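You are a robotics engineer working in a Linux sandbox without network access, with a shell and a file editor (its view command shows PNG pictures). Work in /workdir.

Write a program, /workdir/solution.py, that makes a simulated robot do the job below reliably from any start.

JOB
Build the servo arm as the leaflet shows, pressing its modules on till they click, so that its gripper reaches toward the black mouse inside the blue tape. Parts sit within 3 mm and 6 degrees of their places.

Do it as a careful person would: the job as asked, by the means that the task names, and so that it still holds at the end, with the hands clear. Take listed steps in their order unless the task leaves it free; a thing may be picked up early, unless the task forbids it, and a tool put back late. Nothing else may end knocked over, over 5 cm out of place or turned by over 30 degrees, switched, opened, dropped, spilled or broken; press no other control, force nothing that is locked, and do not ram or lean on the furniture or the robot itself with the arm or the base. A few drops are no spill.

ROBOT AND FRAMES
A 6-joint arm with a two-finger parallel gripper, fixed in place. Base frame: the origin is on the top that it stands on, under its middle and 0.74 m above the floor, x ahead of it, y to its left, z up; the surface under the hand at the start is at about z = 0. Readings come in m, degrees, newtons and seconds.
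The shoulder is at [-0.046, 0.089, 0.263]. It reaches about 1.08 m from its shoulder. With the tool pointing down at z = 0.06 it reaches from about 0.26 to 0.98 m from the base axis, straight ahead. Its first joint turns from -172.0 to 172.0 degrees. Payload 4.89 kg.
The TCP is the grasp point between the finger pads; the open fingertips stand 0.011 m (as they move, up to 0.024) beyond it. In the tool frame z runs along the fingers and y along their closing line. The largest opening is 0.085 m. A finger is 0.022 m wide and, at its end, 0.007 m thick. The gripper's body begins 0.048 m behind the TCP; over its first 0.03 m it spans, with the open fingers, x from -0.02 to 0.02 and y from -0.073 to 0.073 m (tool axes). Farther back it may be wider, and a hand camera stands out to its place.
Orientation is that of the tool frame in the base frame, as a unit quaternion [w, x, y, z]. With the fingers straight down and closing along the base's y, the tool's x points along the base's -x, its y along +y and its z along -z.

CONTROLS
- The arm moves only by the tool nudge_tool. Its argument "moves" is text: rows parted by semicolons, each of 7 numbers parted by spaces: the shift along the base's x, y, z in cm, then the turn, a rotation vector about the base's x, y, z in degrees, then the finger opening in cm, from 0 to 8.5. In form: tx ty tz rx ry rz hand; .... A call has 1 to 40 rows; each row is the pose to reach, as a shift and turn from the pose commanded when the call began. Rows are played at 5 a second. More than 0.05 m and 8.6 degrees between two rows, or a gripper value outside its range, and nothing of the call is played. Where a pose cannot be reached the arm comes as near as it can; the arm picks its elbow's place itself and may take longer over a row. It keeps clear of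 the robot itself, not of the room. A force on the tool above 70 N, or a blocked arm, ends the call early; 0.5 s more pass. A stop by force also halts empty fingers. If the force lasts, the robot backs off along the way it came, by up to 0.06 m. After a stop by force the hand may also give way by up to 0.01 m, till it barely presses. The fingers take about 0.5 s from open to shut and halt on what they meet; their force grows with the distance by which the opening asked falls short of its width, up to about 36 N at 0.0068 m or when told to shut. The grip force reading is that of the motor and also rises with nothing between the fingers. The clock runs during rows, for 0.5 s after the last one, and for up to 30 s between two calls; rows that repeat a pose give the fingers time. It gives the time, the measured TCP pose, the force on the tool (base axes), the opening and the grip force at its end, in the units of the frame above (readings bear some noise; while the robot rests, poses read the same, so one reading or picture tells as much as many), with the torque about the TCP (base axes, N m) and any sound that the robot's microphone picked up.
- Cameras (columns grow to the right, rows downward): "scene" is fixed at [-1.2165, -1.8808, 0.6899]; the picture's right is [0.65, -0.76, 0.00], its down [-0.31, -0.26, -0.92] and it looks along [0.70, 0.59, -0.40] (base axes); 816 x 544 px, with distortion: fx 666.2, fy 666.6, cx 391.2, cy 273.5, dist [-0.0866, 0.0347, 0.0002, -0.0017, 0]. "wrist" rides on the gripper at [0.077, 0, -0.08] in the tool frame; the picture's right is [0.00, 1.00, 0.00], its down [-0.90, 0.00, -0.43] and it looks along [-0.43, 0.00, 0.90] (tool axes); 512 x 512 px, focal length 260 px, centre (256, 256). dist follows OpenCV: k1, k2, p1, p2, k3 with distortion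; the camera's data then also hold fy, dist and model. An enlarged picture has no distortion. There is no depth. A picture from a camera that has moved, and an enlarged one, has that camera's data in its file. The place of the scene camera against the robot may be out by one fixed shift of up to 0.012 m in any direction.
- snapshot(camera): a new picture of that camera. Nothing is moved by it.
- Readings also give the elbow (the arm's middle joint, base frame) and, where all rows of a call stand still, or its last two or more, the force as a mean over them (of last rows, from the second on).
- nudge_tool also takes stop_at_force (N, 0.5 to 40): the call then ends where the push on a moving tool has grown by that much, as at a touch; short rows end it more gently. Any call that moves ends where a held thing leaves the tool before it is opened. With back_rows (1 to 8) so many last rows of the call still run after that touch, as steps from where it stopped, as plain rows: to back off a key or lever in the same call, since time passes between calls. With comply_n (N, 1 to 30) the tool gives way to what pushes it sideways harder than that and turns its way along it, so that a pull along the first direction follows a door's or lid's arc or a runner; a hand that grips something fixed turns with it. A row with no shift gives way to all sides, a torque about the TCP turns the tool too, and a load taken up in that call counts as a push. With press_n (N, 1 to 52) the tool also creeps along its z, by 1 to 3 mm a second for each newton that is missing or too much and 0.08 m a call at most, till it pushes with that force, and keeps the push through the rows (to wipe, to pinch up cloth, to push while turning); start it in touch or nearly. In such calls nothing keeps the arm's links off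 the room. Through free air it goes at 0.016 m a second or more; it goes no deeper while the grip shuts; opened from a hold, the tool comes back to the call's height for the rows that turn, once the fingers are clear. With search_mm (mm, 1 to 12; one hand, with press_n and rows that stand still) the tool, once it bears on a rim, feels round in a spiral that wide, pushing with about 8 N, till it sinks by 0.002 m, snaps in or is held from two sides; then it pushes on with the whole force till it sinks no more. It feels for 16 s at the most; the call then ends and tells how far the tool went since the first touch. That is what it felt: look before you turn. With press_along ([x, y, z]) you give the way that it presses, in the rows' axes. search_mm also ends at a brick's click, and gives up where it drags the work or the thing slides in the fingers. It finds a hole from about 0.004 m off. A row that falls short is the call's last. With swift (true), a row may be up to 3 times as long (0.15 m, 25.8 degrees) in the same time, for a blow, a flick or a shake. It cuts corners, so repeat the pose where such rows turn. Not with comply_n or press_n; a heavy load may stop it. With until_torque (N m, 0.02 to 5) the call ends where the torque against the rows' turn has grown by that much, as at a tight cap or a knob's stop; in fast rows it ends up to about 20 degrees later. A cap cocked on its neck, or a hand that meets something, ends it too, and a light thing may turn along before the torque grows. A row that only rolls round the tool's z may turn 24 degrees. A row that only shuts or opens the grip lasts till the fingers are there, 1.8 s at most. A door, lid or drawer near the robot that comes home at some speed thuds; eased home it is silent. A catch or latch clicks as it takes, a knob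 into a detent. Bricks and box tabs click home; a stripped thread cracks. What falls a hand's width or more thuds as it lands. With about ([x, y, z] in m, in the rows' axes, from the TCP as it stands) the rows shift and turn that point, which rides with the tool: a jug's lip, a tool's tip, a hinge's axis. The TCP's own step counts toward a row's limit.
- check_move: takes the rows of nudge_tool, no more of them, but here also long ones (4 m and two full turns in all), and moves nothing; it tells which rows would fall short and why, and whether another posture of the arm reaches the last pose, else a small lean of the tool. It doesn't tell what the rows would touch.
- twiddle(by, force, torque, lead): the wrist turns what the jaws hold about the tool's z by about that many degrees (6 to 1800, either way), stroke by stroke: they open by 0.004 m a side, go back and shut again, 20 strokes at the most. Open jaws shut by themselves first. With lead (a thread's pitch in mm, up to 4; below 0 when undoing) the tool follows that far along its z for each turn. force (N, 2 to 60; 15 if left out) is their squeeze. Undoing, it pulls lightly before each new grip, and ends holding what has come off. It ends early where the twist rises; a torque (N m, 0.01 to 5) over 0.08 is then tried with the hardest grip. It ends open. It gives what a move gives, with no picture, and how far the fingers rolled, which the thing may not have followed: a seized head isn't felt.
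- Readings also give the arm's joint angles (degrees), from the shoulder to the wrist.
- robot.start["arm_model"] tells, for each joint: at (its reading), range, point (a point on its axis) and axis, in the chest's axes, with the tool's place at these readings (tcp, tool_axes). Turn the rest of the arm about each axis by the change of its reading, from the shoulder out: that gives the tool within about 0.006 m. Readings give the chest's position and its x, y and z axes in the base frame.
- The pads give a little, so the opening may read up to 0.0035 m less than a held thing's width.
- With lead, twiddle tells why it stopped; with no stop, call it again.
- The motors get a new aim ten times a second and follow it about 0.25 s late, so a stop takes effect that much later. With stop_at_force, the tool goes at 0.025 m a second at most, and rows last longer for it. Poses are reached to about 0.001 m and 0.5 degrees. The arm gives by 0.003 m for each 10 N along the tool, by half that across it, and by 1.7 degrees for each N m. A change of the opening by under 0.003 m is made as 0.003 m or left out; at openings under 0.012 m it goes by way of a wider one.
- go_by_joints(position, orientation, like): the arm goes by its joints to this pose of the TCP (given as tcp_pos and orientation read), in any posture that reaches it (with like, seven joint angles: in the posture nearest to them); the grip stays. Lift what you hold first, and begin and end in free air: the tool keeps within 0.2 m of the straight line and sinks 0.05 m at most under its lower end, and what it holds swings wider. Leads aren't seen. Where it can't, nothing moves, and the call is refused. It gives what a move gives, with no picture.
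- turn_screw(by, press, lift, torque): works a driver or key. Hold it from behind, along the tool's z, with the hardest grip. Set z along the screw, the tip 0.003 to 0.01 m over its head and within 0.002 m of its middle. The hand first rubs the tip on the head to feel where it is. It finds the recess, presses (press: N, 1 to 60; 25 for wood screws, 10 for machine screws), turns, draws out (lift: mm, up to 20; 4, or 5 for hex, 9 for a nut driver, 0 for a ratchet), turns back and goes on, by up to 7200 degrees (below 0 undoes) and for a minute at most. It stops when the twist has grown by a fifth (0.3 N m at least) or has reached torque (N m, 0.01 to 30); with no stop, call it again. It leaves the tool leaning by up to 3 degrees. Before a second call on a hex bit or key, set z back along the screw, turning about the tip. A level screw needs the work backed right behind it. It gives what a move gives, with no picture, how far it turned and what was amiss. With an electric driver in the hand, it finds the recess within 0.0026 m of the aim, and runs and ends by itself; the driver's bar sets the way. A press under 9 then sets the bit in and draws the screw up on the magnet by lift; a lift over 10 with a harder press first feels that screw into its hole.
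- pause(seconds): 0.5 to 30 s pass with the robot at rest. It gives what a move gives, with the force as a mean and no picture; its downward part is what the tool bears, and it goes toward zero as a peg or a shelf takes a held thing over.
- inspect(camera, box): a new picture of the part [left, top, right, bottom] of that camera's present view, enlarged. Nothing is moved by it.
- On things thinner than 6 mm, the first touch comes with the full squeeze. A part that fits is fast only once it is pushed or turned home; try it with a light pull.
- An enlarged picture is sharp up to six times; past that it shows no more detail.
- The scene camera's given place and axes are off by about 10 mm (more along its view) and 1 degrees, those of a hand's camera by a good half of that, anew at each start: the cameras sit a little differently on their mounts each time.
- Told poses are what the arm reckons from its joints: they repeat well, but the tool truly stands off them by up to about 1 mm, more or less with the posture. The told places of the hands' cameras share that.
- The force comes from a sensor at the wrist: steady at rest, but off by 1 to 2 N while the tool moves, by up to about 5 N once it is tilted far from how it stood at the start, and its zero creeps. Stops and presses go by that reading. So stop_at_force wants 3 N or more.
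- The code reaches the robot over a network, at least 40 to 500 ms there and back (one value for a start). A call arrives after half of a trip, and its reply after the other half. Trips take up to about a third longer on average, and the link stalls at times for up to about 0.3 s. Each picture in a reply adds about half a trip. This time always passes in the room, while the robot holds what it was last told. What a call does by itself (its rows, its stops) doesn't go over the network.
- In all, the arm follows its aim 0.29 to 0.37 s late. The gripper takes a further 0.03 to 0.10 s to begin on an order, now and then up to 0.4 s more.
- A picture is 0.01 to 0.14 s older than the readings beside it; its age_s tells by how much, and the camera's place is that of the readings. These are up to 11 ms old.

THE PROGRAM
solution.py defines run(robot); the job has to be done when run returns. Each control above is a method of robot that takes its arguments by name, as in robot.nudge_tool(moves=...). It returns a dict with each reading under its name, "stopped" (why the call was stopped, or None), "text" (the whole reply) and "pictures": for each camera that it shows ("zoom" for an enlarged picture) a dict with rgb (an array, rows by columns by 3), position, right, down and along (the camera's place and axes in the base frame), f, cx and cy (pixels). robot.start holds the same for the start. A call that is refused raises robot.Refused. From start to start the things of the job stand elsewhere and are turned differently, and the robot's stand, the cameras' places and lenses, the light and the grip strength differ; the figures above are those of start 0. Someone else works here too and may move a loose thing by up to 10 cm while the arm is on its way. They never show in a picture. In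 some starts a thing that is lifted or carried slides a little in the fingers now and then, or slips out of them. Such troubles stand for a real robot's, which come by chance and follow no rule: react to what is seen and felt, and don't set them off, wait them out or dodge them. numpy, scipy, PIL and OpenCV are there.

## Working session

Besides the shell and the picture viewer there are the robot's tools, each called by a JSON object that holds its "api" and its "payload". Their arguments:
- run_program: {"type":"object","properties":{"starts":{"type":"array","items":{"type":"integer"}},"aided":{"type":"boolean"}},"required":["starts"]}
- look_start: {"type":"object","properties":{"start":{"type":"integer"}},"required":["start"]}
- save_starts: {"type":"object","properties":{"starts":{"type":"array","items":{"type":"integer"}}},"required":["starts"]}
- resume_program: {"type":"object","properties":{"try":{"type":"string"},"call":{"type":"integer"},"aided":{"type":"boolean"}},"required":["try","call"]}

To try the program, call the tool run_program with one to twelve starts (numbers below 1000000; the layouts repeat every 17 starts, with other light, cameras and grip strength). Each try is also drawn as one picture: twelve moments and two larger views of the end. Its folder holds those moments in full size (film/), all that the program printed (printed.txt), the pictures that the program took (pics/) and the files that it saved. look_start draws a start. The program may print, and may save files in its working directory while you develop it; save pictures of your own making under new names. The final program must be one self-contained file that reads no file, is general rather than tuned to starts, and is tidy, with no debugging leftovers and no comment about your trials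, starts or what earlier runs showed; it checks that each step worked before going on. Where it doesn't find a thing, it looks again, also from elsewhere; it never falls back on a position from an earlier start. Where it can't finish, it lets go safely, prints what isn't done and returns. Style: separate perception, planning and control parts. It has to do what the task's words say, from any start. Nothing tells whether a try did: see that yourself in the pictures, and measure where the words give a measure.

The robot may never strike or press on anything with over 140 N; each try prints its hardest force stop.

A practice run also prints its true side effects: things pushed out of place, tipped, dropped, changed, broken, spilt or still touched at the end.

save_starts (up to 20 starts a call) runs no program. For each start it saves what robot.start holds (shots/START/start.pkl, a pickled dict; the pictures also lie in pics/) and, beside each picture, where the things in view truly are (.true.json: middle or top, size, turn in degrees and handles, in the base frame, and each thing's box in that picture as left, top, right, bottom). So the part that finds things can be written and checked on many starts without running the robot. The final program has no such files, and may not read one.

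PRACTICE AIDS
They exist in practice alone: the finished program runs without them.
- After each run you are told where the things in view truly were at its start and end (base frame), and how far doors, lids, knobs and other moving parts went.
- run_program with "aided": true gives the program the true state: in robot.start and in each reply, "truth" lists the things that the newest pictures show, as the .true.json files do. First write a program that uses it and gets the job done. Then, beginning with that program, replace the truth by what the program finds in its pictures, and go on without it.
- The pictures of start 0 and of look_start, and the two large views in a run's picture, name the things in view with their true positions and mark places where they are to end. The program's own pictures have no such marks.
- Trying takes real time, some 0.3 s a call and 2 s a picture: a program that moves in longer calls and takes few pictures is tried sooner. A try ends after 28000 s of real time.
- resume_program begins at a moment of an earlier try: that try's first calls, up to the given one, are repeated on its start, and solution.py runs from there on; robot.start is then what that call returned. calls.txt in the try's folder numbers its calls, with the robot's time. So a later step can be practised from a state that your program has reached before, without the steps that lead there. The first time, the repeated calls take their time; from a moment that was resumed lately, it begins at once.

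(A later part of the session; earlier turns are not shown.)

View /workdir/pics/w_all.png

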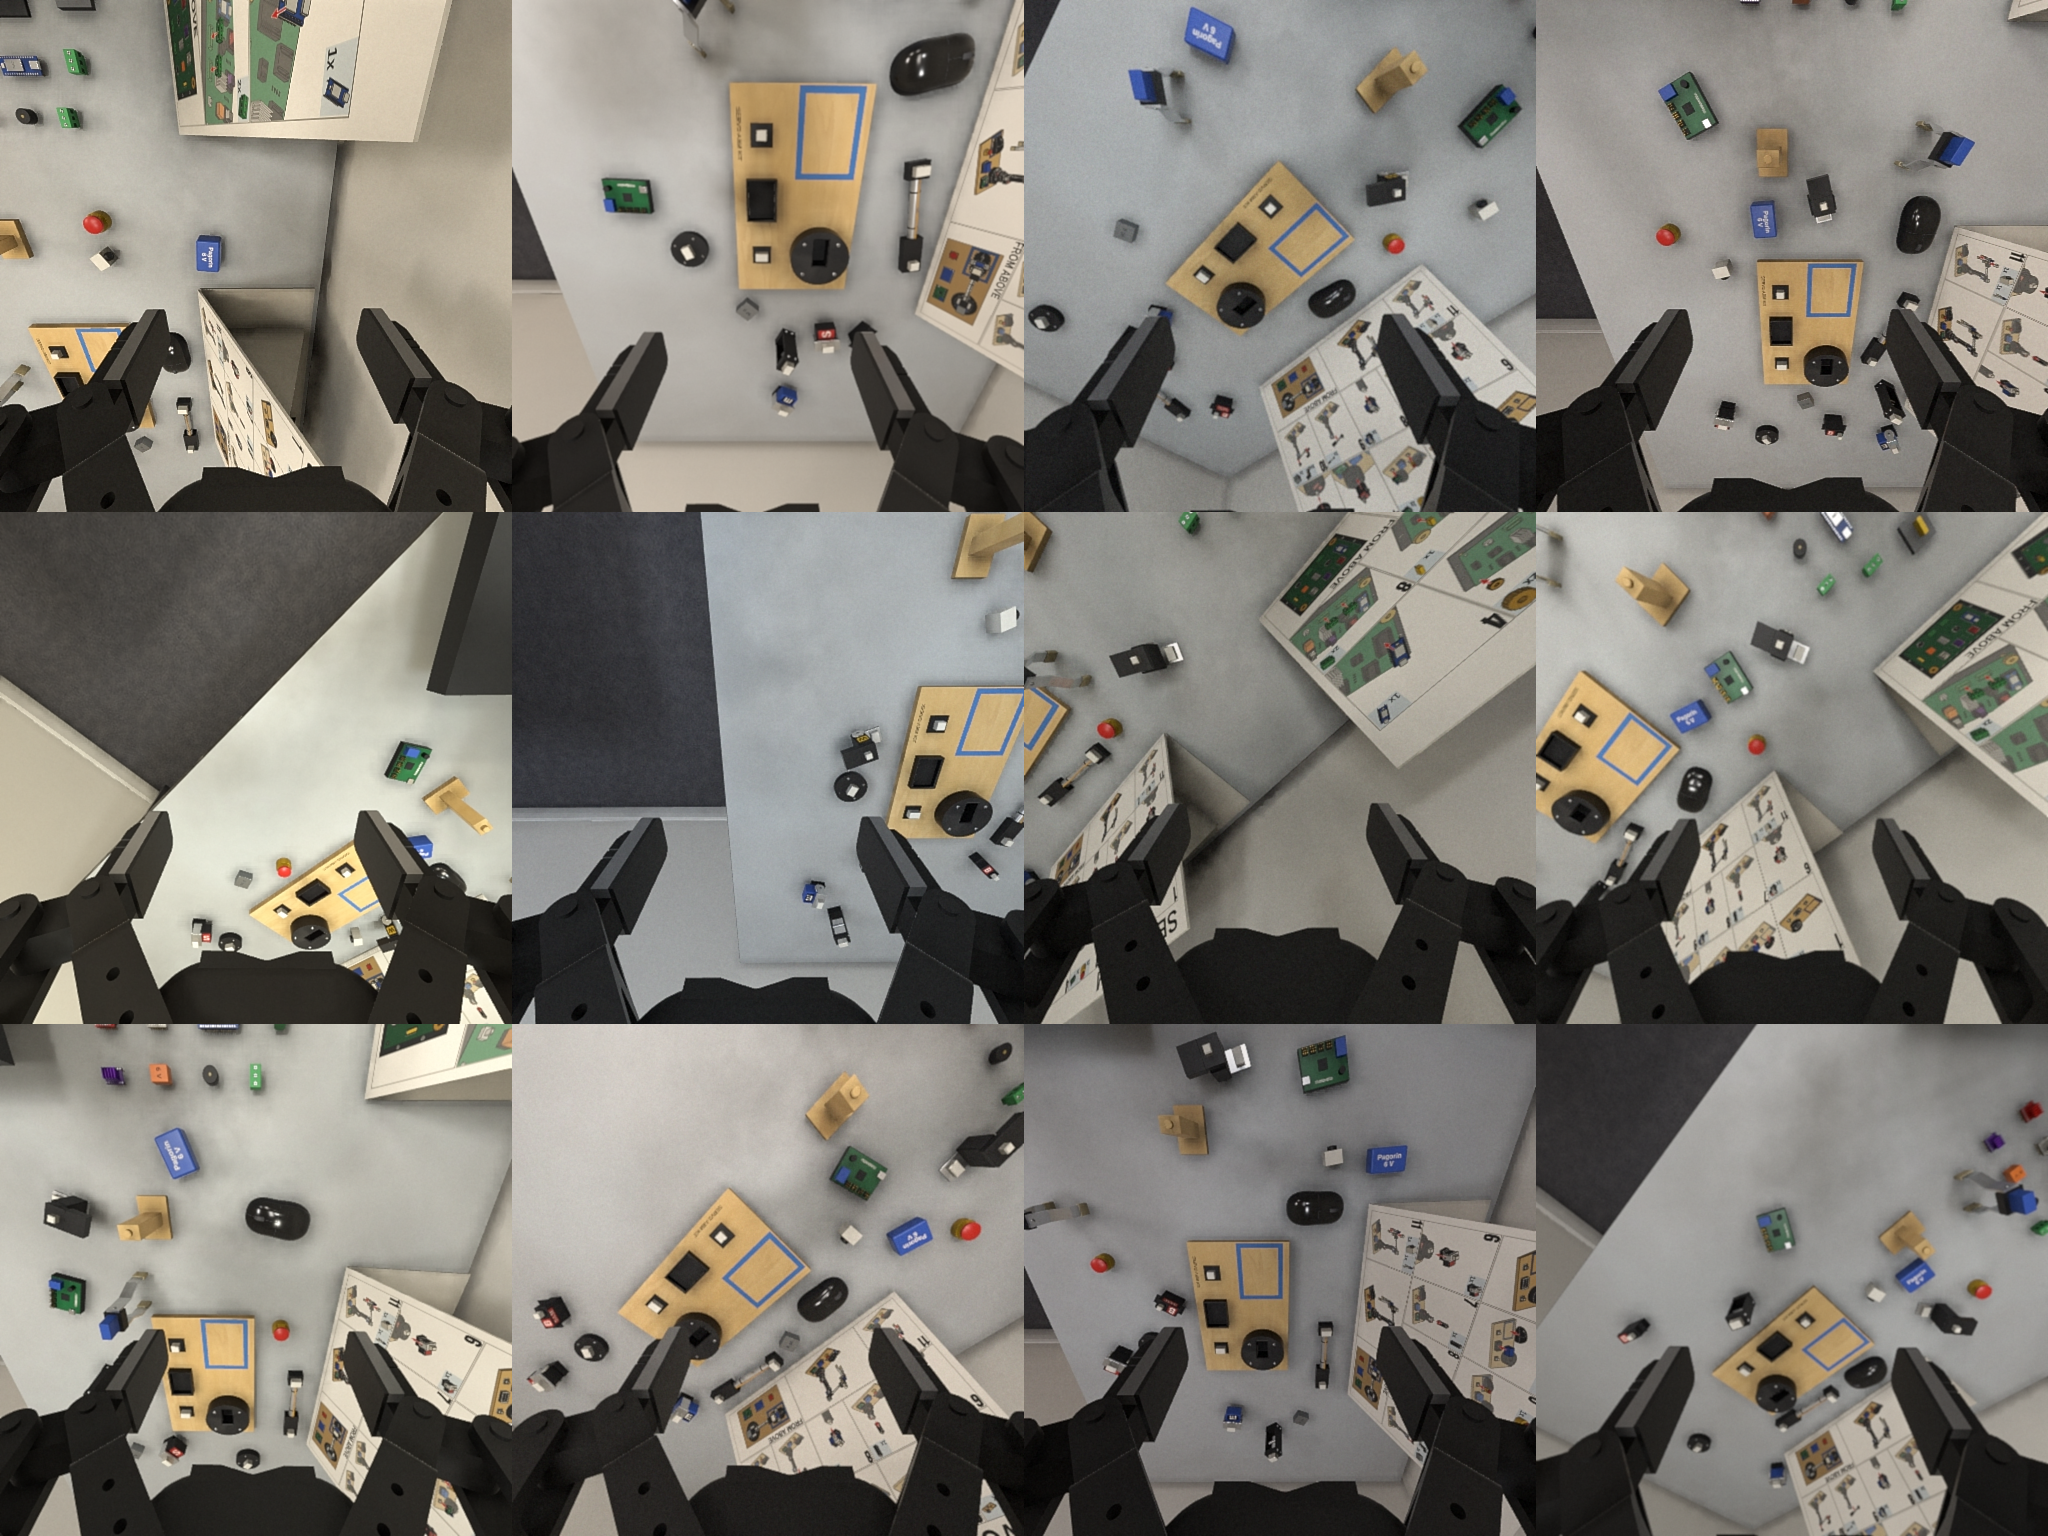

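View /workdir/pics/s_all.png

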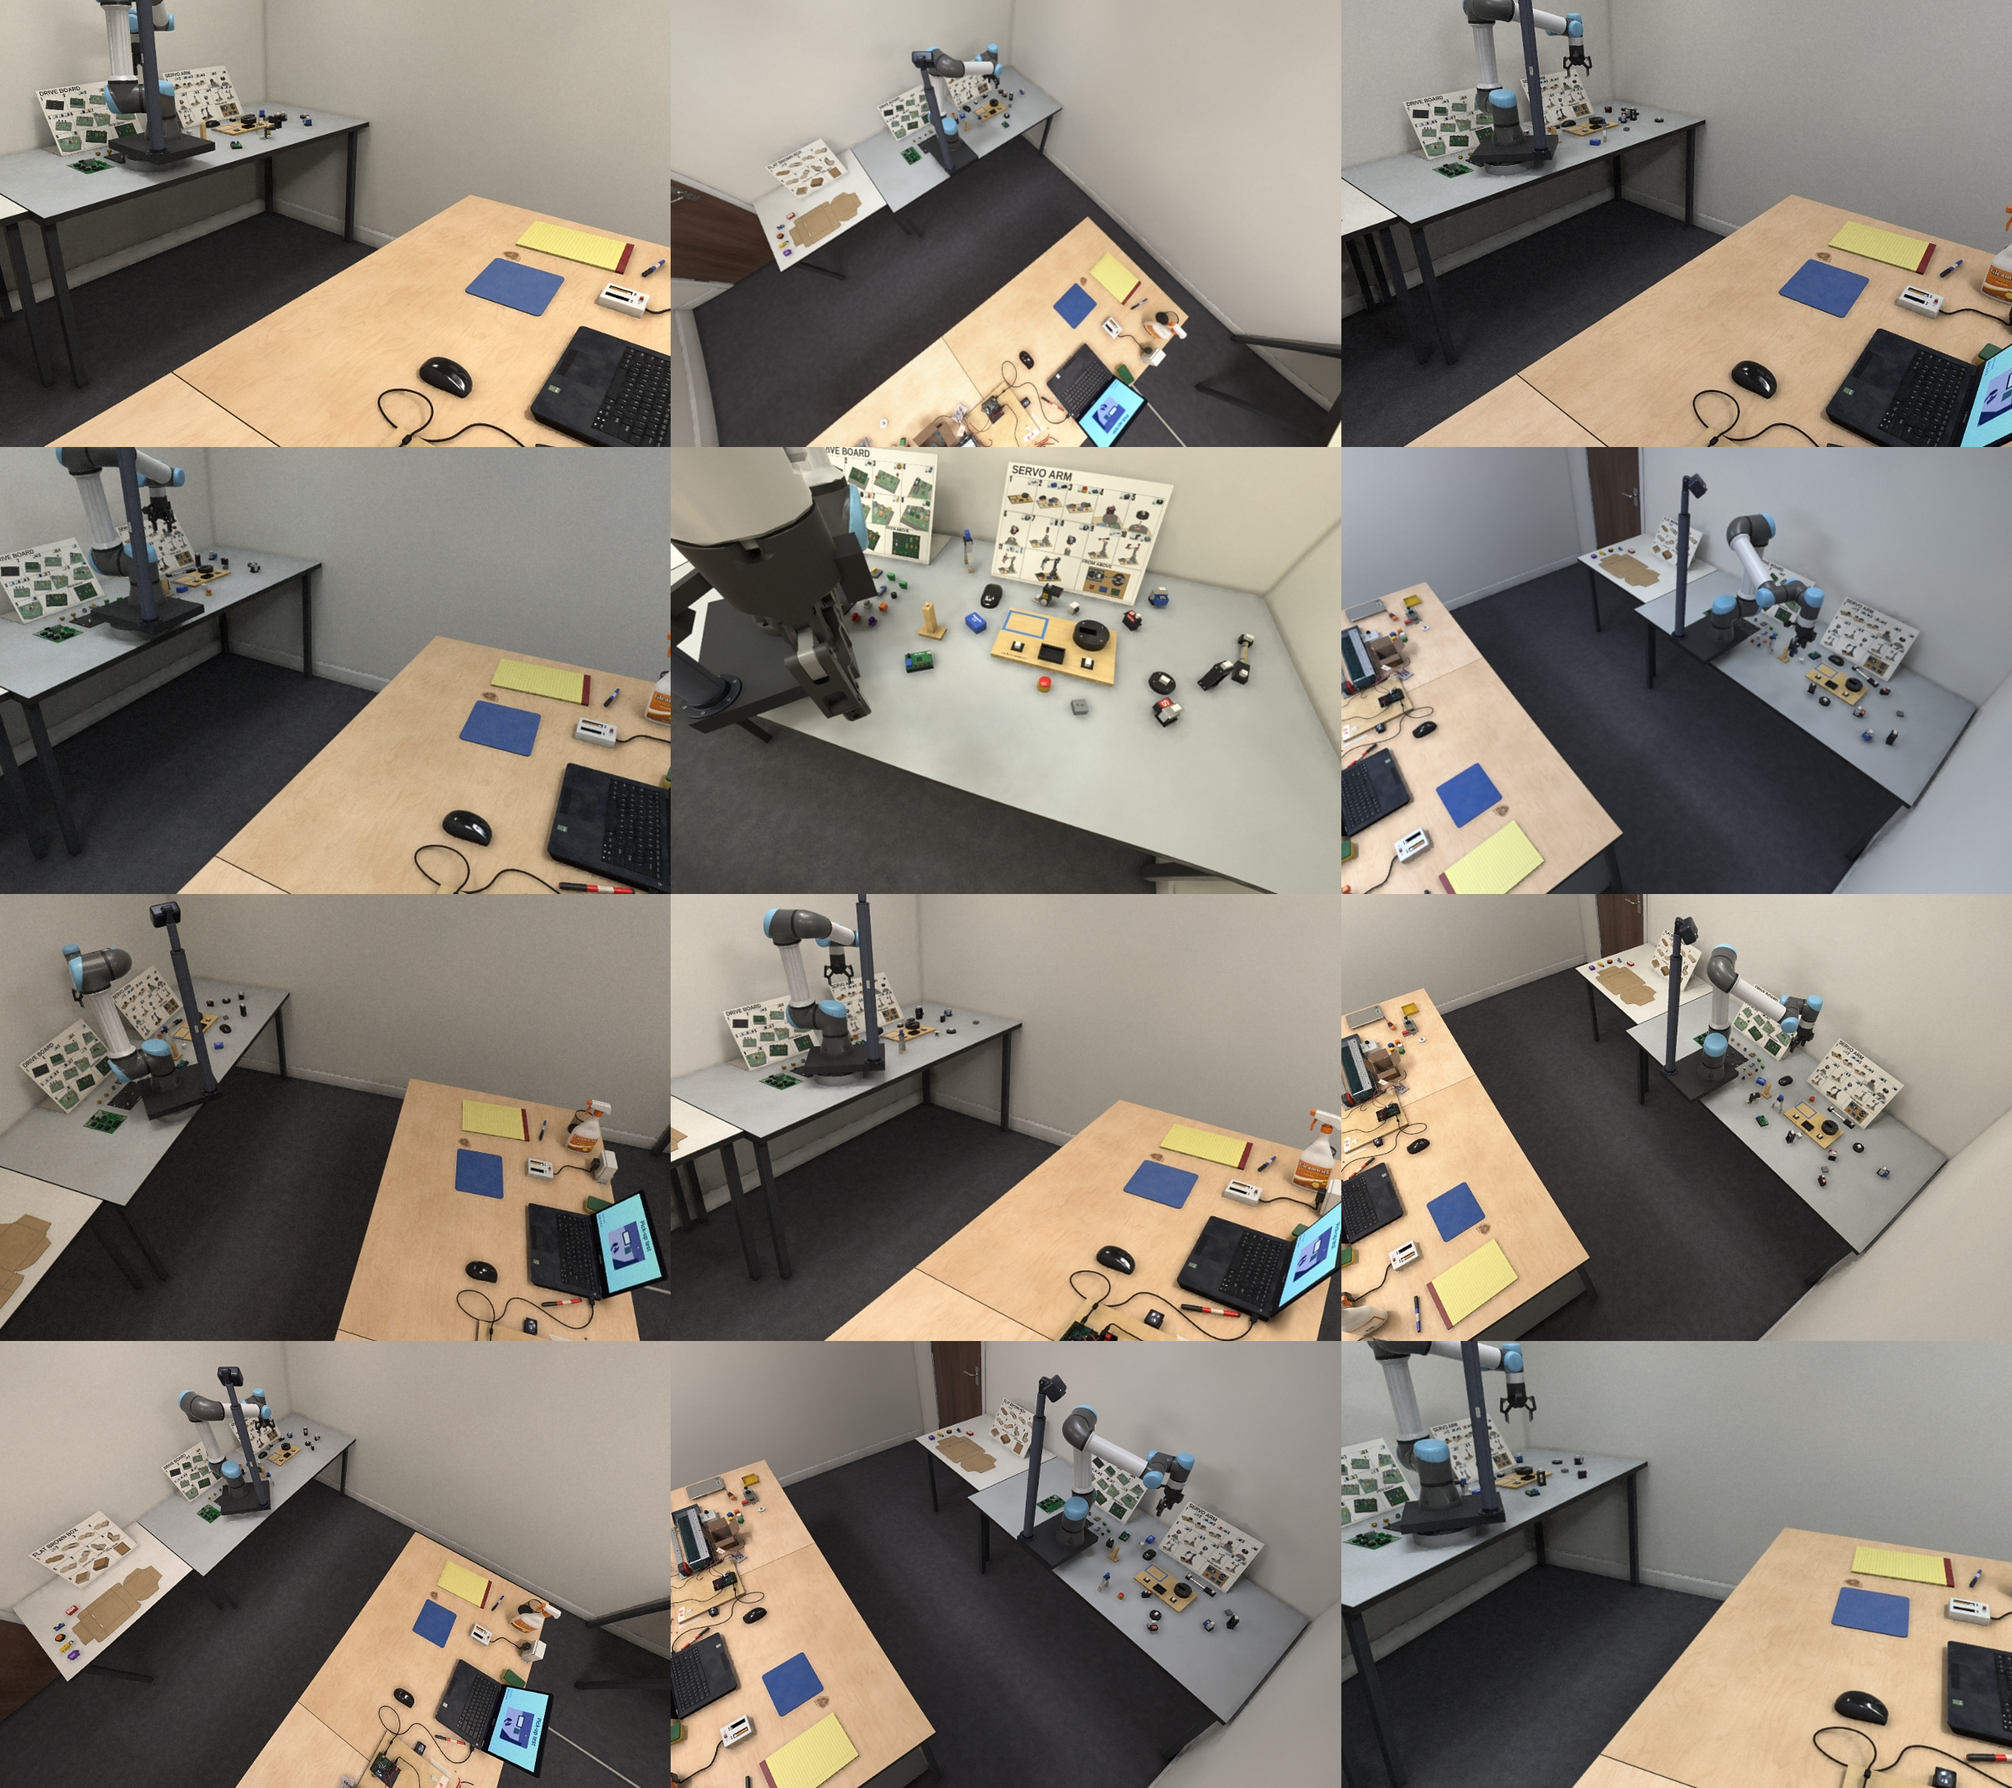

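```bash
mkdir -p /workdir/dev && cd /workdir && cat > dev/base.py <<'EOF'
import numpy as np, cv2, pickle, json
from scipy.spatial.transform import Rotation as Rot
def q2R(q): return Rot.from_quat([q[1],q[2],q[3],q[0]]).as_matrix()
def R2q(R):
    q=Rot.from_matrix(R).as_quat(); return [q[3],q[0],q[1],q[2]]
def Rz(a): return Rot.from_euler('z',a,degrees=True).as_matrix()
def Ry(a): return Rot.from_euler('y',a,degrees=True).as_matrix()
def Rx(a): return Rot.from_euler('x',a,degrees=True).as_matrix()
DOWN=np.diag([-1.,1,-1])
class Arm:
    def __init__(s,robot):
        s.r=robot; s.last=robot.start; s.w=8.5; s.n=0
        s.p=np.array(s.last['tcp_pos']); s.R=q2R(s.last['orientation'])
        c=robot.start['pictures']['wrist']
        s.cp=s.R.T@(c['position']-s.p); s.cR=s.R.T@np.stack([c['right'],c['down'],c['along']],1)
    def sync(s):
        s.p=np.array(s.last['tcp_pos']); s.R=q2R(s.last['orientation'])
    def go(s,p,R=None,w=None,step=0.04,**kw):
        R=s.R if R is None else R
        if w is not None: s.w=w
        d=np.array(p)-s.p; rv=Rot.from_matrix(R@s.R.T).as_rotvec(degrees=True)
        n=int(max(1,np.ceil(np.linalg.norm(d)/step),np.ceil(np.linalg.norm(rv)/8)))
        rows=[list(d*100*k/n)+list(rv*k/n)+[s.w] for k in range(1,n+1)]
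        s.last=s.r.nudge_tool(moves='; '.join(' '.join('%.3f'%v for v in r) for r in rows),**kw)
        s.p=np.array(p,float); s.R=R
        err=np.linalg.norm(np.array(s.last['tcp_pos'])-s.p)
        if s.last['stopped'] or err>0.003:
            print('go:',s.last['stopped'],err,s.last['text']); s.sync()
        return s.last
    def camgo(s,pos,Rc):
        R=Rc@s.cR.T
        return s.go(np.array(pos)-R@s.cp,R)
    def save(s,rep,name):
        pickle.dump(rep,open(name+'.pkl','wb'))
def lookR(along,up):
    a=np.array(along,float); a/=np.linalg.norm(a)
    d=-np.array(up,float); d-=a*(a@d); d/=np.linalg.norm(d)
    return np.stack([np.cross(d,a),d,a],1)
EOF
cat dev/base.py > solution.py; cat >> solution.py <<'EOF'
def run(robot):
    a=Arm(robot)
    print(a.cp,a.cR)
    al=np.array([0,0.80,-0.6])
    Rc=lookR(al,[0,0,-1])
    c=np.array([0.591,0.52,0.135])
    r=a.camgo(c-al*0.42,Rc); print(r['text'], r.keys(), r['pictures'].keys())
    r=robot.snapshot(camera='wrist'); print(r['text'])
    r=robot.inspect(camera='wrist',box=[106,106,406,406]); print(r['text']); print({k:(v if k!='rgb' else v.shape) for k,v in r['pictures']['zoom'].items()})
    for y in (150,215,280):
        for x in (116,186,256,326):
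            r=robot.inspect(camera='wrist',box=[x-8,y-10,x+78,y+76])
EOF
```

```text
(no output)
```

{"api": "run_program", "payload": {"starts": [1], "aided": true}}

```text
start 1: the program ran to its end; ended at 5 s after 15 calls; force stops 0; side effects: none; picture: runs/003_start1/film.png
truly, at the start (base frame, m): arm battery middle [0.355, 0.308, 0.013], turned -16.0 degrees; black mouse middle [0.446, 0.368, 0.016], turned -79.0 degrees; servo controller middle [0.598, -0.013, 0.012], turned -92.0 degrees; base servo middle [0.84, 0.347, 0.024], turned -35.0 degrees; turntable middle [0.678, 0.063, 0.012], turned -68.0 degrees; shoulder servo middle [0.835, 0.282, 0.024], turned -173.0 degrees; upper arm link middle [0.856, 0.214, 0.039], turned -116.0 degrees; blue elbow servo middle [1.001, 0.217, 0.024], turned 151.0 degrees; forearm tube middle [0.63, 0.391, 0.013], turned 10.0 degrees; counterweight middle [0.789, 0.147, 0.008], turned -133.0 degrees; wrist servo middle [0.269, 0.275, 0.033], turned -128.0 degrees; small gripper middle [0.414, 0.118, 0.06], turned -131.0 degrees; arm base board middle [0.605, 0.22, 0.019], turned 0.0 degrees; wooden gripper stand middle [0.305, 0.165, 0.047], turned 0.0 degrees; arm leaflet middle [0.591, 0.536, 0.133], turned 0.0 degrees
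truly, at the end (base frame, m): arm battery middle [0.355, 0.308, 0.013], turned -16.0 degrees; black mouse middle [0.446, 0.368, 0.016], turned -79.0 degrees; servo controller middle [0.598, -0.013, 0.012], turned -92.0 degrees; red stop button middle [0.301, 0.379, 0.013], turned -103.0 degrees; base servo middle [0.84, 0.347, 0.024], turned -35.0 degrees; turntable middle [0.678, 0.063, 0.012], turned -68.0 degrees; shoulder servo middle [0.835, 0.282, 0.024], turned -173.0 degrees; upper arm link middle [0.856, 0.214, 0.039], turned -116.0 degrees; blue elbow servo middle [1.001, 0.217, 0.024], turned 151.0 degrees; forearm tube middle [0.63, 0.391, 0.013], turned 10.0 degrees; wrist servo middle [0.269, 0.275, 0.033], turned -128.0 degrees; small gripper middle [0.414, 0.118, 0.06], turned -131.0 degrees; white camera middle [0.377, 0.393, 0.013], turned -168.0 degrees; arm base board middle [0.605, 0.22, 0.019], turned 0.0 degrees; arm leaflet middle [0.591, 0.536, 0.133], turned 0.0 degrees; wooden gripper stand middle [0.305, 0.165, 0.047], turned 0.0 degrees
[ 0.0779 -0.0003 -0.0802] [[-1.100e-03 -9.036e-01 -4.286e-01]
 [ 1.000e+00 -1.600e-03  8.000e-04]
 [-1.500e-03 -4.286e-01  9.036e-01]]
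time_s: 3.2
tcp_pos: [0.5906, 0.2903, 0.3528]
orientation: [0.171, -0.686, 0.687, 0.169]
ft_force: [-0.4, 1.2, 0.3]
ft_torque: [-0.19, -0.03, -0.04]
width: 0.0853
grip_force: 0.0
joint angles: [4.6, 9.4, 0.0, 98.3, 110.3, 62.3, -84.7]
elbow: [0.129, 0.0129, 0.6819]
joints allow a turn about the tool's z of: [260.0, -90.0]
chest position: [0.0003, 0.0001, 0.263]
chest axes: [[1.0, 0.0, 0.0], [0.0, 1.0, 0.0], [0.0, 0.0, 1.0]] dict_keys(['stopped', 'text', 'time_s', 'tcp_pos', 'orientation', 'ft_force', 'ft_torque', 'width', 'grip_force', 'joint angles', 'elbow', "joints allow a turn about the tool's z of", 'chest position', 'chest axes', 'truth', 'pictures']) dict_keys([])
taken
1.71 times; it has an f, cx and cy of its own
{'position': array([0.5897, 0.1843, 0.3877]), 'right': array([-1.    ,  0.0024,  0.0014]), 'down': array([0.0026, 0.5961, 0.8029]), 'along': array([ 0.0011,  0.8029, -0.5961]), 'f': 444.1, 'cx': 256.0, 'cy': 256.0, 'age_s': 0.051, 'rgb': (512, 512, 3)}
```

```bash
cd /workdir/runs/003_start1; ls . pics film; cat calls.txt; python3 -c "
from PIL import Image
import glob
fs=sorted(glob.glob('pics/*zoom*.png'))
print(fs)
Image.open(fs[0]).rotate(180).resize((1024,1024)).save('/workdir/pics/leaf0.png')
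W=Image.new('RGB',(2048,1536))
for i,f in enumerate(fs[1:]):
    W.paste(Image.open(f),(512*(i%4),512*(i//4)))
W.rotate(180).save('/workdir/pics/leaf1.png')
"
```

```text
.:
calls.txt
film
film.png
pics
printed.txt
solution.py

film:
00_0s.png
01_0s.png
02_0s.png
03_0s.png
04_0s.png
05_0s.png
06_5s.png
07_5s.png
08_5s.png
09_5s.png
10_5s.png
11_5s.png

pics:
000_scene.json
000_scene.png
000_wrist.json
000_wrist.png
002_wrist.json
002_wrist.png
003_zoom.json
003_zoom.png
004_zoom.json
004_zoom.png
005_zoom.json
005_zoom.png
006_zoom.json
006_zoom.png
007_zoom.json
007_zoom.png
008_zoom.json
008_zoom.png
009_zoom.json
009_zoom.png
010_zoom.json
010_zoom.png
011_zoom.json
011_zoom.png
012_zoom.json
012_zoom.png
013_zoom.json
013_zoom.png
014_zoom.json
014_zoom.png
015_zoom.json
015_zoom.png
1 3.2 s nudge_tool
2 3.2 s snapshot
3 3.3 s inspect
4 3.4 s inspect
5 3.5 s inspect
6 3.6 s inspect
7 3.7 s inspect
8 3.8 s inspect
9 3.9 s inspect
10 4.0 s inspect
11 4.1 s inspect
12 4.2 s inspect
13 4.3 s inspect
14 4.4 s inspect
15 4.5 s inspect
['pics/003_zoom.png', 'pics/004_zoom.png', 'pics/005_zoom.png', 'pics/006_zoom.png', 'pics/007_zoom.png', 'pics/008_zoom.png', 'pics/009_zoom.png', 'pics/010_zoom.png', 'pics/011_zoom.png', 'pics/012_zoom.png', 'pics/013_zoom.png', 'pics/014_zoom.png', 'pics/015_zoom.png']
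```

View /workdir/pics/leaf0.png

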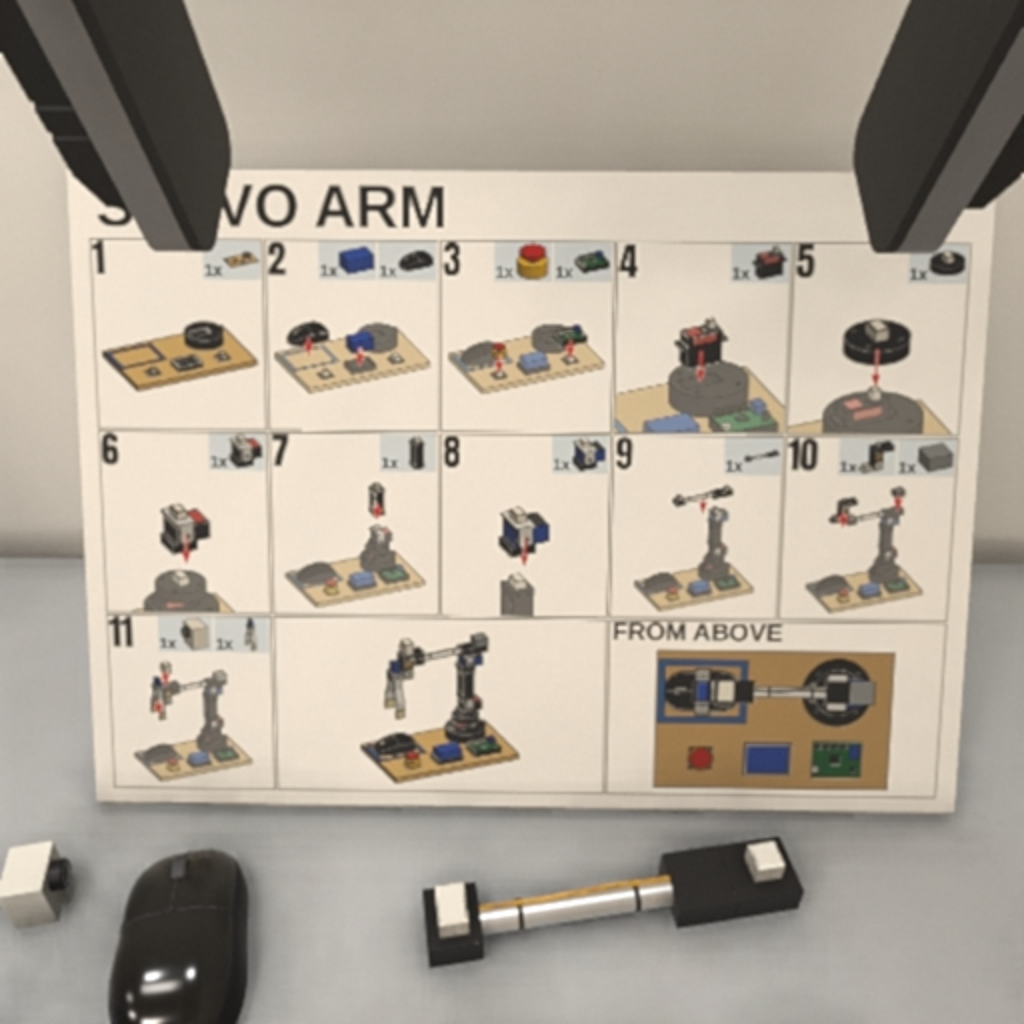

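View /workdir/pics/leaf1.png

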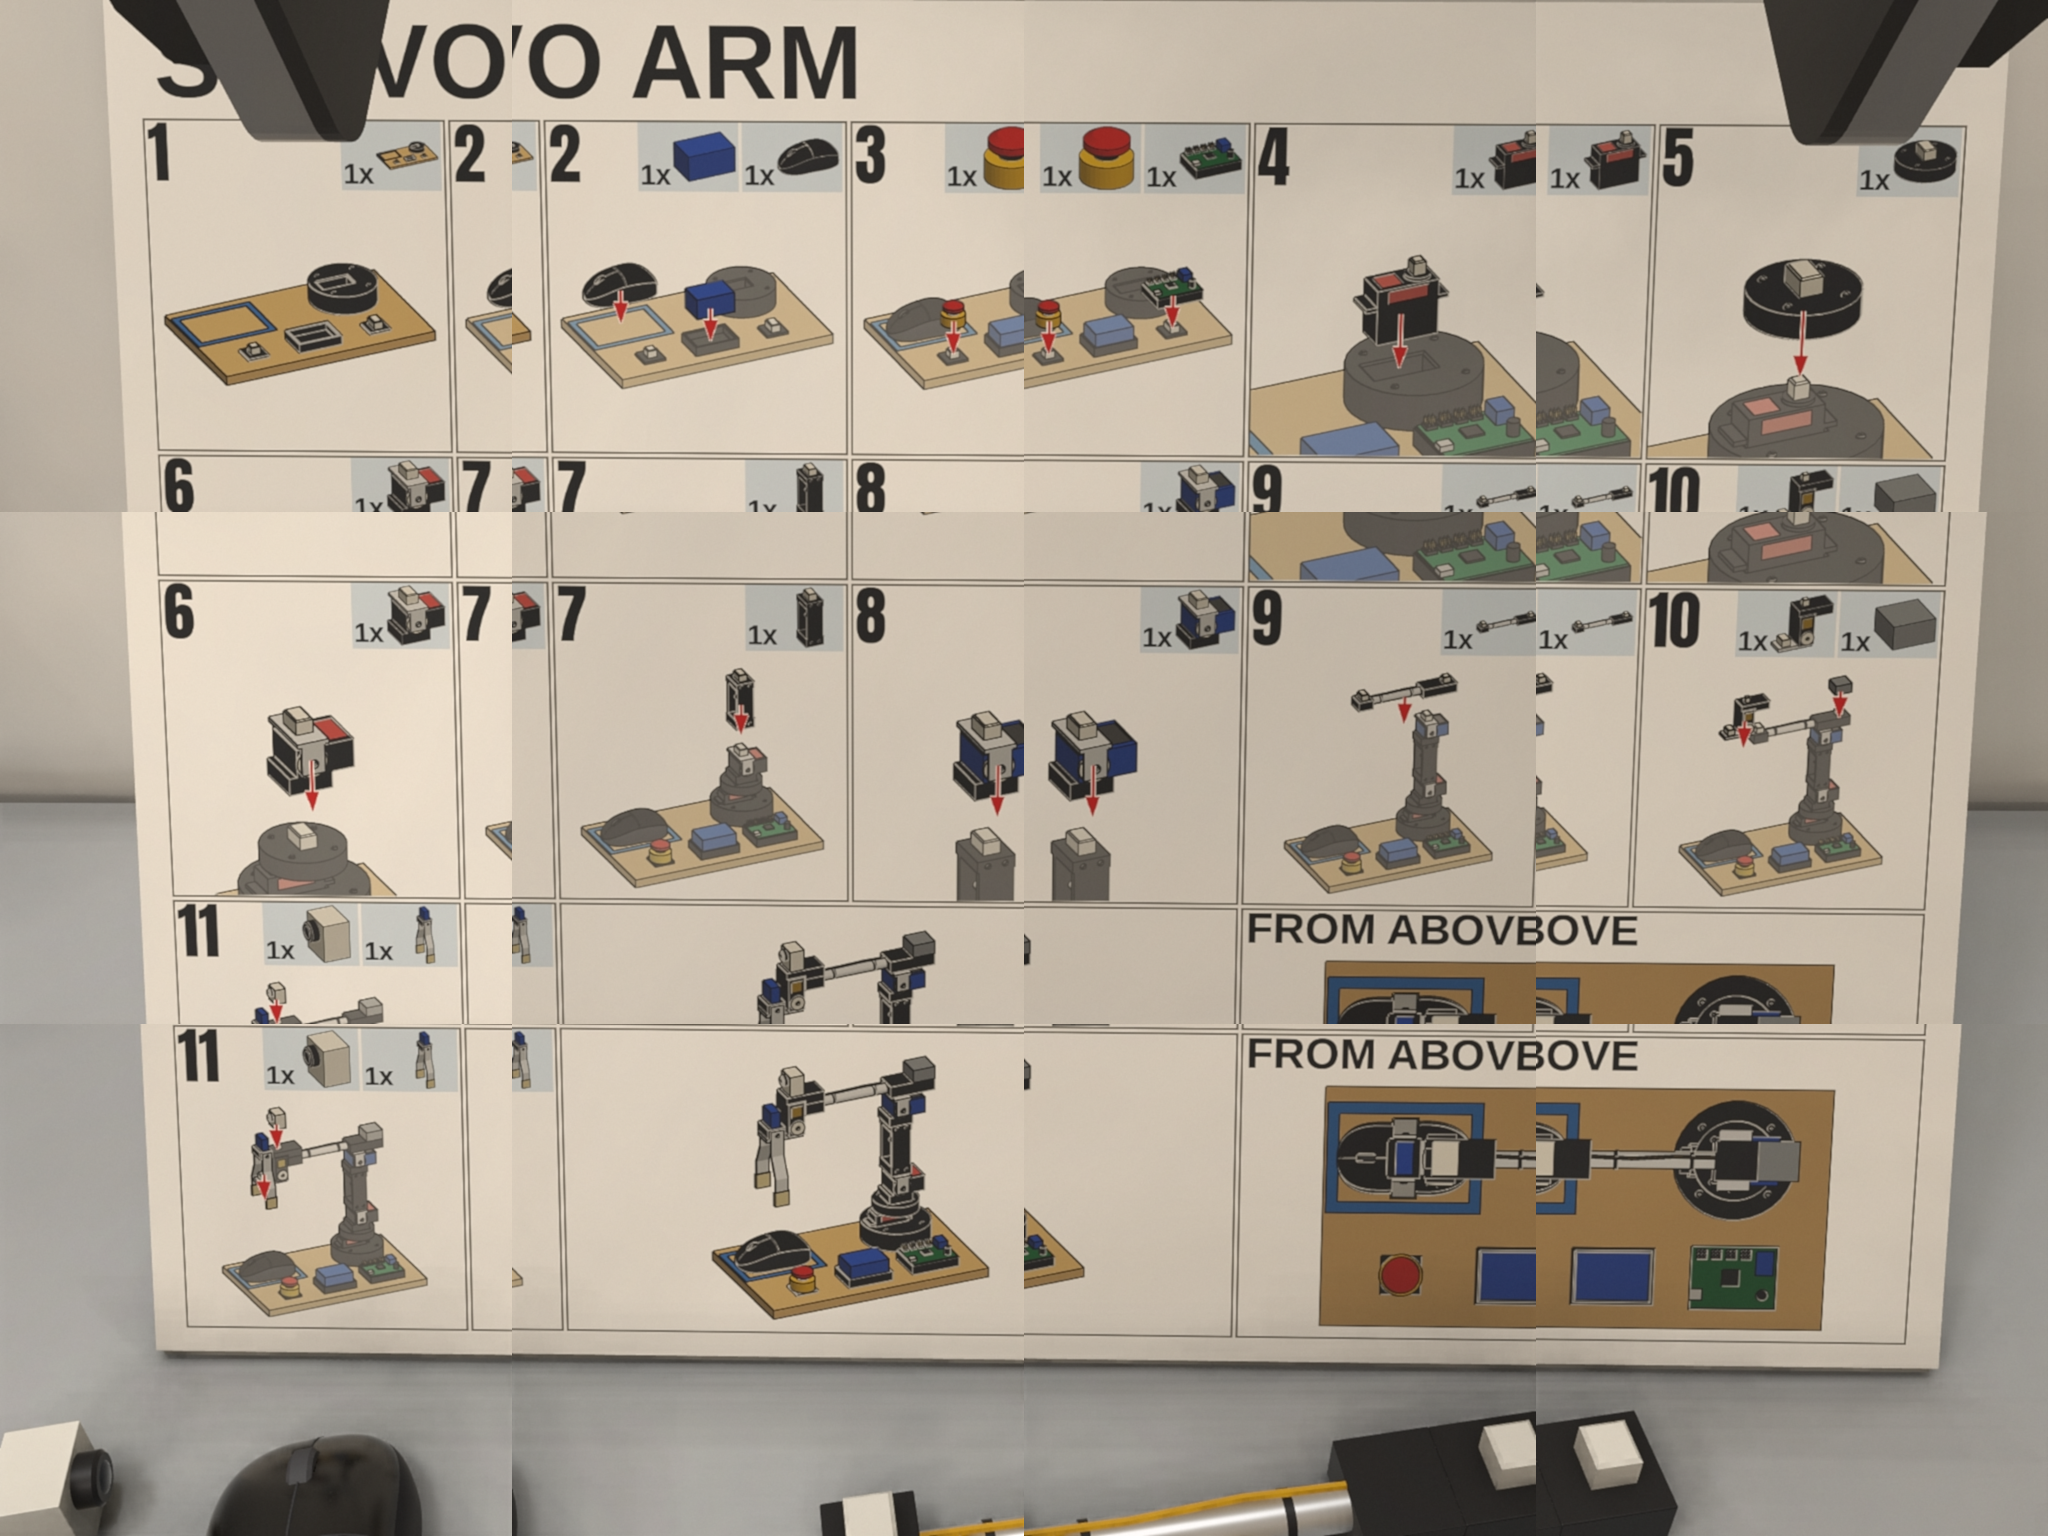

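View /workdir/runs/003_start1/film.png

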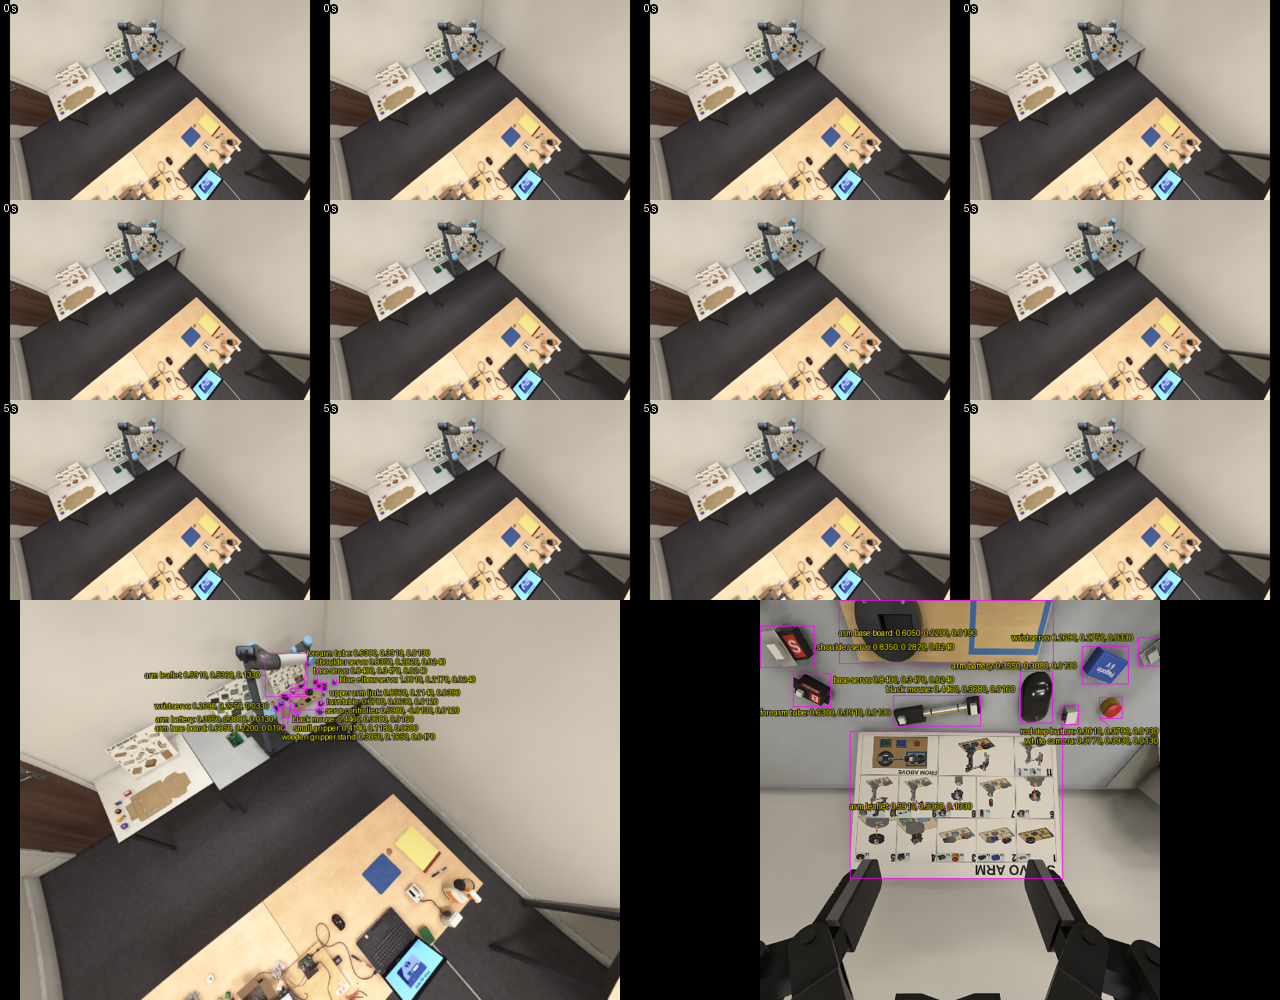

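```bash
cd /workdir; which gcc g++ cc clang; python3 --version; python3 -c "
import pkgutil; print([m.name for m in pkgutil.iter_modules() if 'site-packages' in str(m.module_finder) or 'dist-packages' in str(m.module_finder)])"; python3 - <<'EOF'
import json,numpy as np
for s in range(17):
    t=json.load(open(f'shots/{s}/pics/000_scene.true.json'))['things']
    d={o['name']:o for o in t}
    far=[(n,round(float(np.hypot(*o['centre'][:2])),3)) for n,o in d.items() if np.hypot(*o['centre'][:2])>0.95 or np.hypot(*o['centre'][:2])<0.34]
    print(s,[ (n,d[n]['centre'][:2],d[n]['yaw']) for n in ('arm base board','wooden gripper stand','arm leaflet') if n in d]); print('      ',far)
EOF
```

```text
Python 3.13.15
['OpenGL', 'PIL', 'absl', 'etils', 'fsspec', 'glfw', 'importlib_resources', 'mujoco', 'numpy', 'scipy', 'typing_extensions', 'zipp']
0 []
       [('turntable', 1.059), ('green terminal block', 0.322)]
1 [('arm base board', [0.605, 0.22], 0.0), ('wooden gripper stand', [0.305, 0.165], 0.0), ('arm leaflet', [0.591, 0.536], 0.0)]
       [('blue elbow servo', 1.024)]
2 [('arm base board', [0.583, -0.343], -45.0), ('wooden gripper stand', [0.332, -0.17], -45.0)]
       [('base servo', 1.038), ('turntable', 1.02), ('shoulder servo', 0.968), ('forearm tube', 1.083)]
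3 [('wooden gripper stand', [0.355, 0.215], 0.0)]
       [('servo controller', 0.322), ('base servo', 0.98), ('turntable', 0.994), ('blue elbow servo', 1.078), ('orange relay', 0.317)]
4 [('wooden gripper stand', [0.332, -0.099], -45.0)]
       [('servo controller', 0.324), ('upper arm link', 0.981), ('blue elbow servo', 0.978), ('forearm tube', 1.105)]
5 [('wooden gripper stand', [0.355, 0.215], 0.0)]
       [('upper arm link', 1.029), ('counterweight', 1.034)]
6 []
       [('servo controller', 0.331), ('base servo', 0.966), ('turntable', 1.019), ('shoulder servo', 1.074), ('blue elbow servo', 1.033)]
7 [('wooden gripper stand', [0.332, -0.17], -45.0)]
       [('base servo', 0.971), ('upper arm link', 0.971), ('blue elbow servo', 1.091), ('counterweight', 1.043), ('green terminal block', 0.323), ('round buzzer', 0.283)]
8 [('wooden gripper stand', [0.305, 0.215], 0.0)]
       [('blue elbow servo', 1.063), ('wrist servo', 0.315)]
9 [('arm base board', [0.583, -0.343], -45.0), ('wooden gripper stand', [0.332, -0.17], -45.0)]
       [('shoulder servo', 1.011), ('upper arm link', 1.027), ('small gripper', 0.304)]
10 [('arm base board', [0.555, 0.22], 0.0), ('wooden gripper stand', [0.255, 0.165], 0.0)]
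       [('wrist servo', 0.279), ('wooden gripper stand', 0.304)]
11 [('wooden gripper stand', [0.403, -0.17], -45.0)]
       [('turntable', 1.078), ('shoulder servo', 1.091), ('blue elbow servo', 1.093), ('purple motor driver', 0.285)]
12 [('arm base board', [0.655, 0.27], 0.0), ('wooden gripper stand', [0.355, 0.215], 0.0)]
       [('turntable', 0.964), ('shoulder servo', 0.978), ('blue elbow servo', 1.017)]
13 []
       [('servo controller', 0.239), ('upper arm link', 0.957), ('forearm tube', 0.986)]
14 [('wooden gripper stand', [0.305, 0.215], 0.0)]
       [('base servo', 0.987), ('shoulder servo', 0.985), ('blue elbow servo', 1.022), ('counterweight', 0.961)]
15 [('arm base board', [0.555, 0.27], 0.0), ('arm leaflet', [0.508, 0.569], -2.0)]
       [('turntable', 1.008)]
16 []
       [('blue elbow servo', 0.952), ('round buzzer', 0.293)]which: no gcc in (/usr/local/sbin:/usr/local/bin:/usr/sbin:/usr/bin:/sbin:/bin)
which: no g++ in (/usr/local/sbin:/usr/local/bin:/usr/sbin:/usr/bin:/sbin:/bin)
which: no cc in (/usr/local/sbin:/usr/local/bin:/usr/sbin:/usr/bin:/sbin:/bin)
which: no clang in (/usr/local/sbin:/usr/local/bin:/usr/sbin:/usr/bin:/sbin:/bin)
```

```bash
cd /workdir && cat >> dev/base.py <<'EOF'
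def ik(p,R,like6=0.):
    z=R[:,2]; W=np.array(p)-0.242*z-np.array([0.06,0,0.263])
    r=np.hypot(W[0],W[1])
    if r<0.14: return None
    q0=np.arctan2(W[1],W[0])-np.arcsin(0.134/r)
    e=np.array([np.cos(q0),np.sin(q0),0]); n=np.array([-e[1],e[0],0])
    a=np.cross(z,n); s=np.linalg.norm(a)
    if s<0.1: return None
    a/=s
    V=W-0.1*a; u,v=V@e,V[2]; D=np.hypot(u,v)
    c=(D*D-0.425**2-0.392**2)/(2*0.425*0.392)
    if abs(c)>1: return None
    q3=np.arccos(c); q1=np.arctan2(u,v)-np.arctan2(0.392*np.sin(q3),0.425+0.392*c)
    pitch=np.arctan2(-a[2],a@e); q4=q1+q3-pitch
    q5=np.arccos(np.clip(z@n,-1,1))
    x0=-a; y0=np.cross(z,x0)
    q6=np.arctan2(R[:,0]@y0,R[:,0]@x0)
    return np.degrees([q0,q1,0,q3,q4,q5,q6])
EOF
python3 - <<'EOF'
import sys; sys.path.insert(0,'/workdir/dev')
from base import *
print(ik([0.2891,0.4799,0.2847],DOWN))
print(ik([0.5906,0.2903,0.3528],q2R([0.171,-0.686,0.687,0.169])), '4.6, 9.4, 0.0, 98.3, 110.3, 62.3, -84.7')
EOF
```

```text
[ 49.88568679   7.53236798   0.         106.17866765 113.71103563
  90.          49.88568679]
[  4.63237365   9.39732613   0.          98.43855079 110.47466867
  62.29798041 -84.63341663] 4.6, 9.4, 0.0, 98.3, 110.3, 62.3, -84.7
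```

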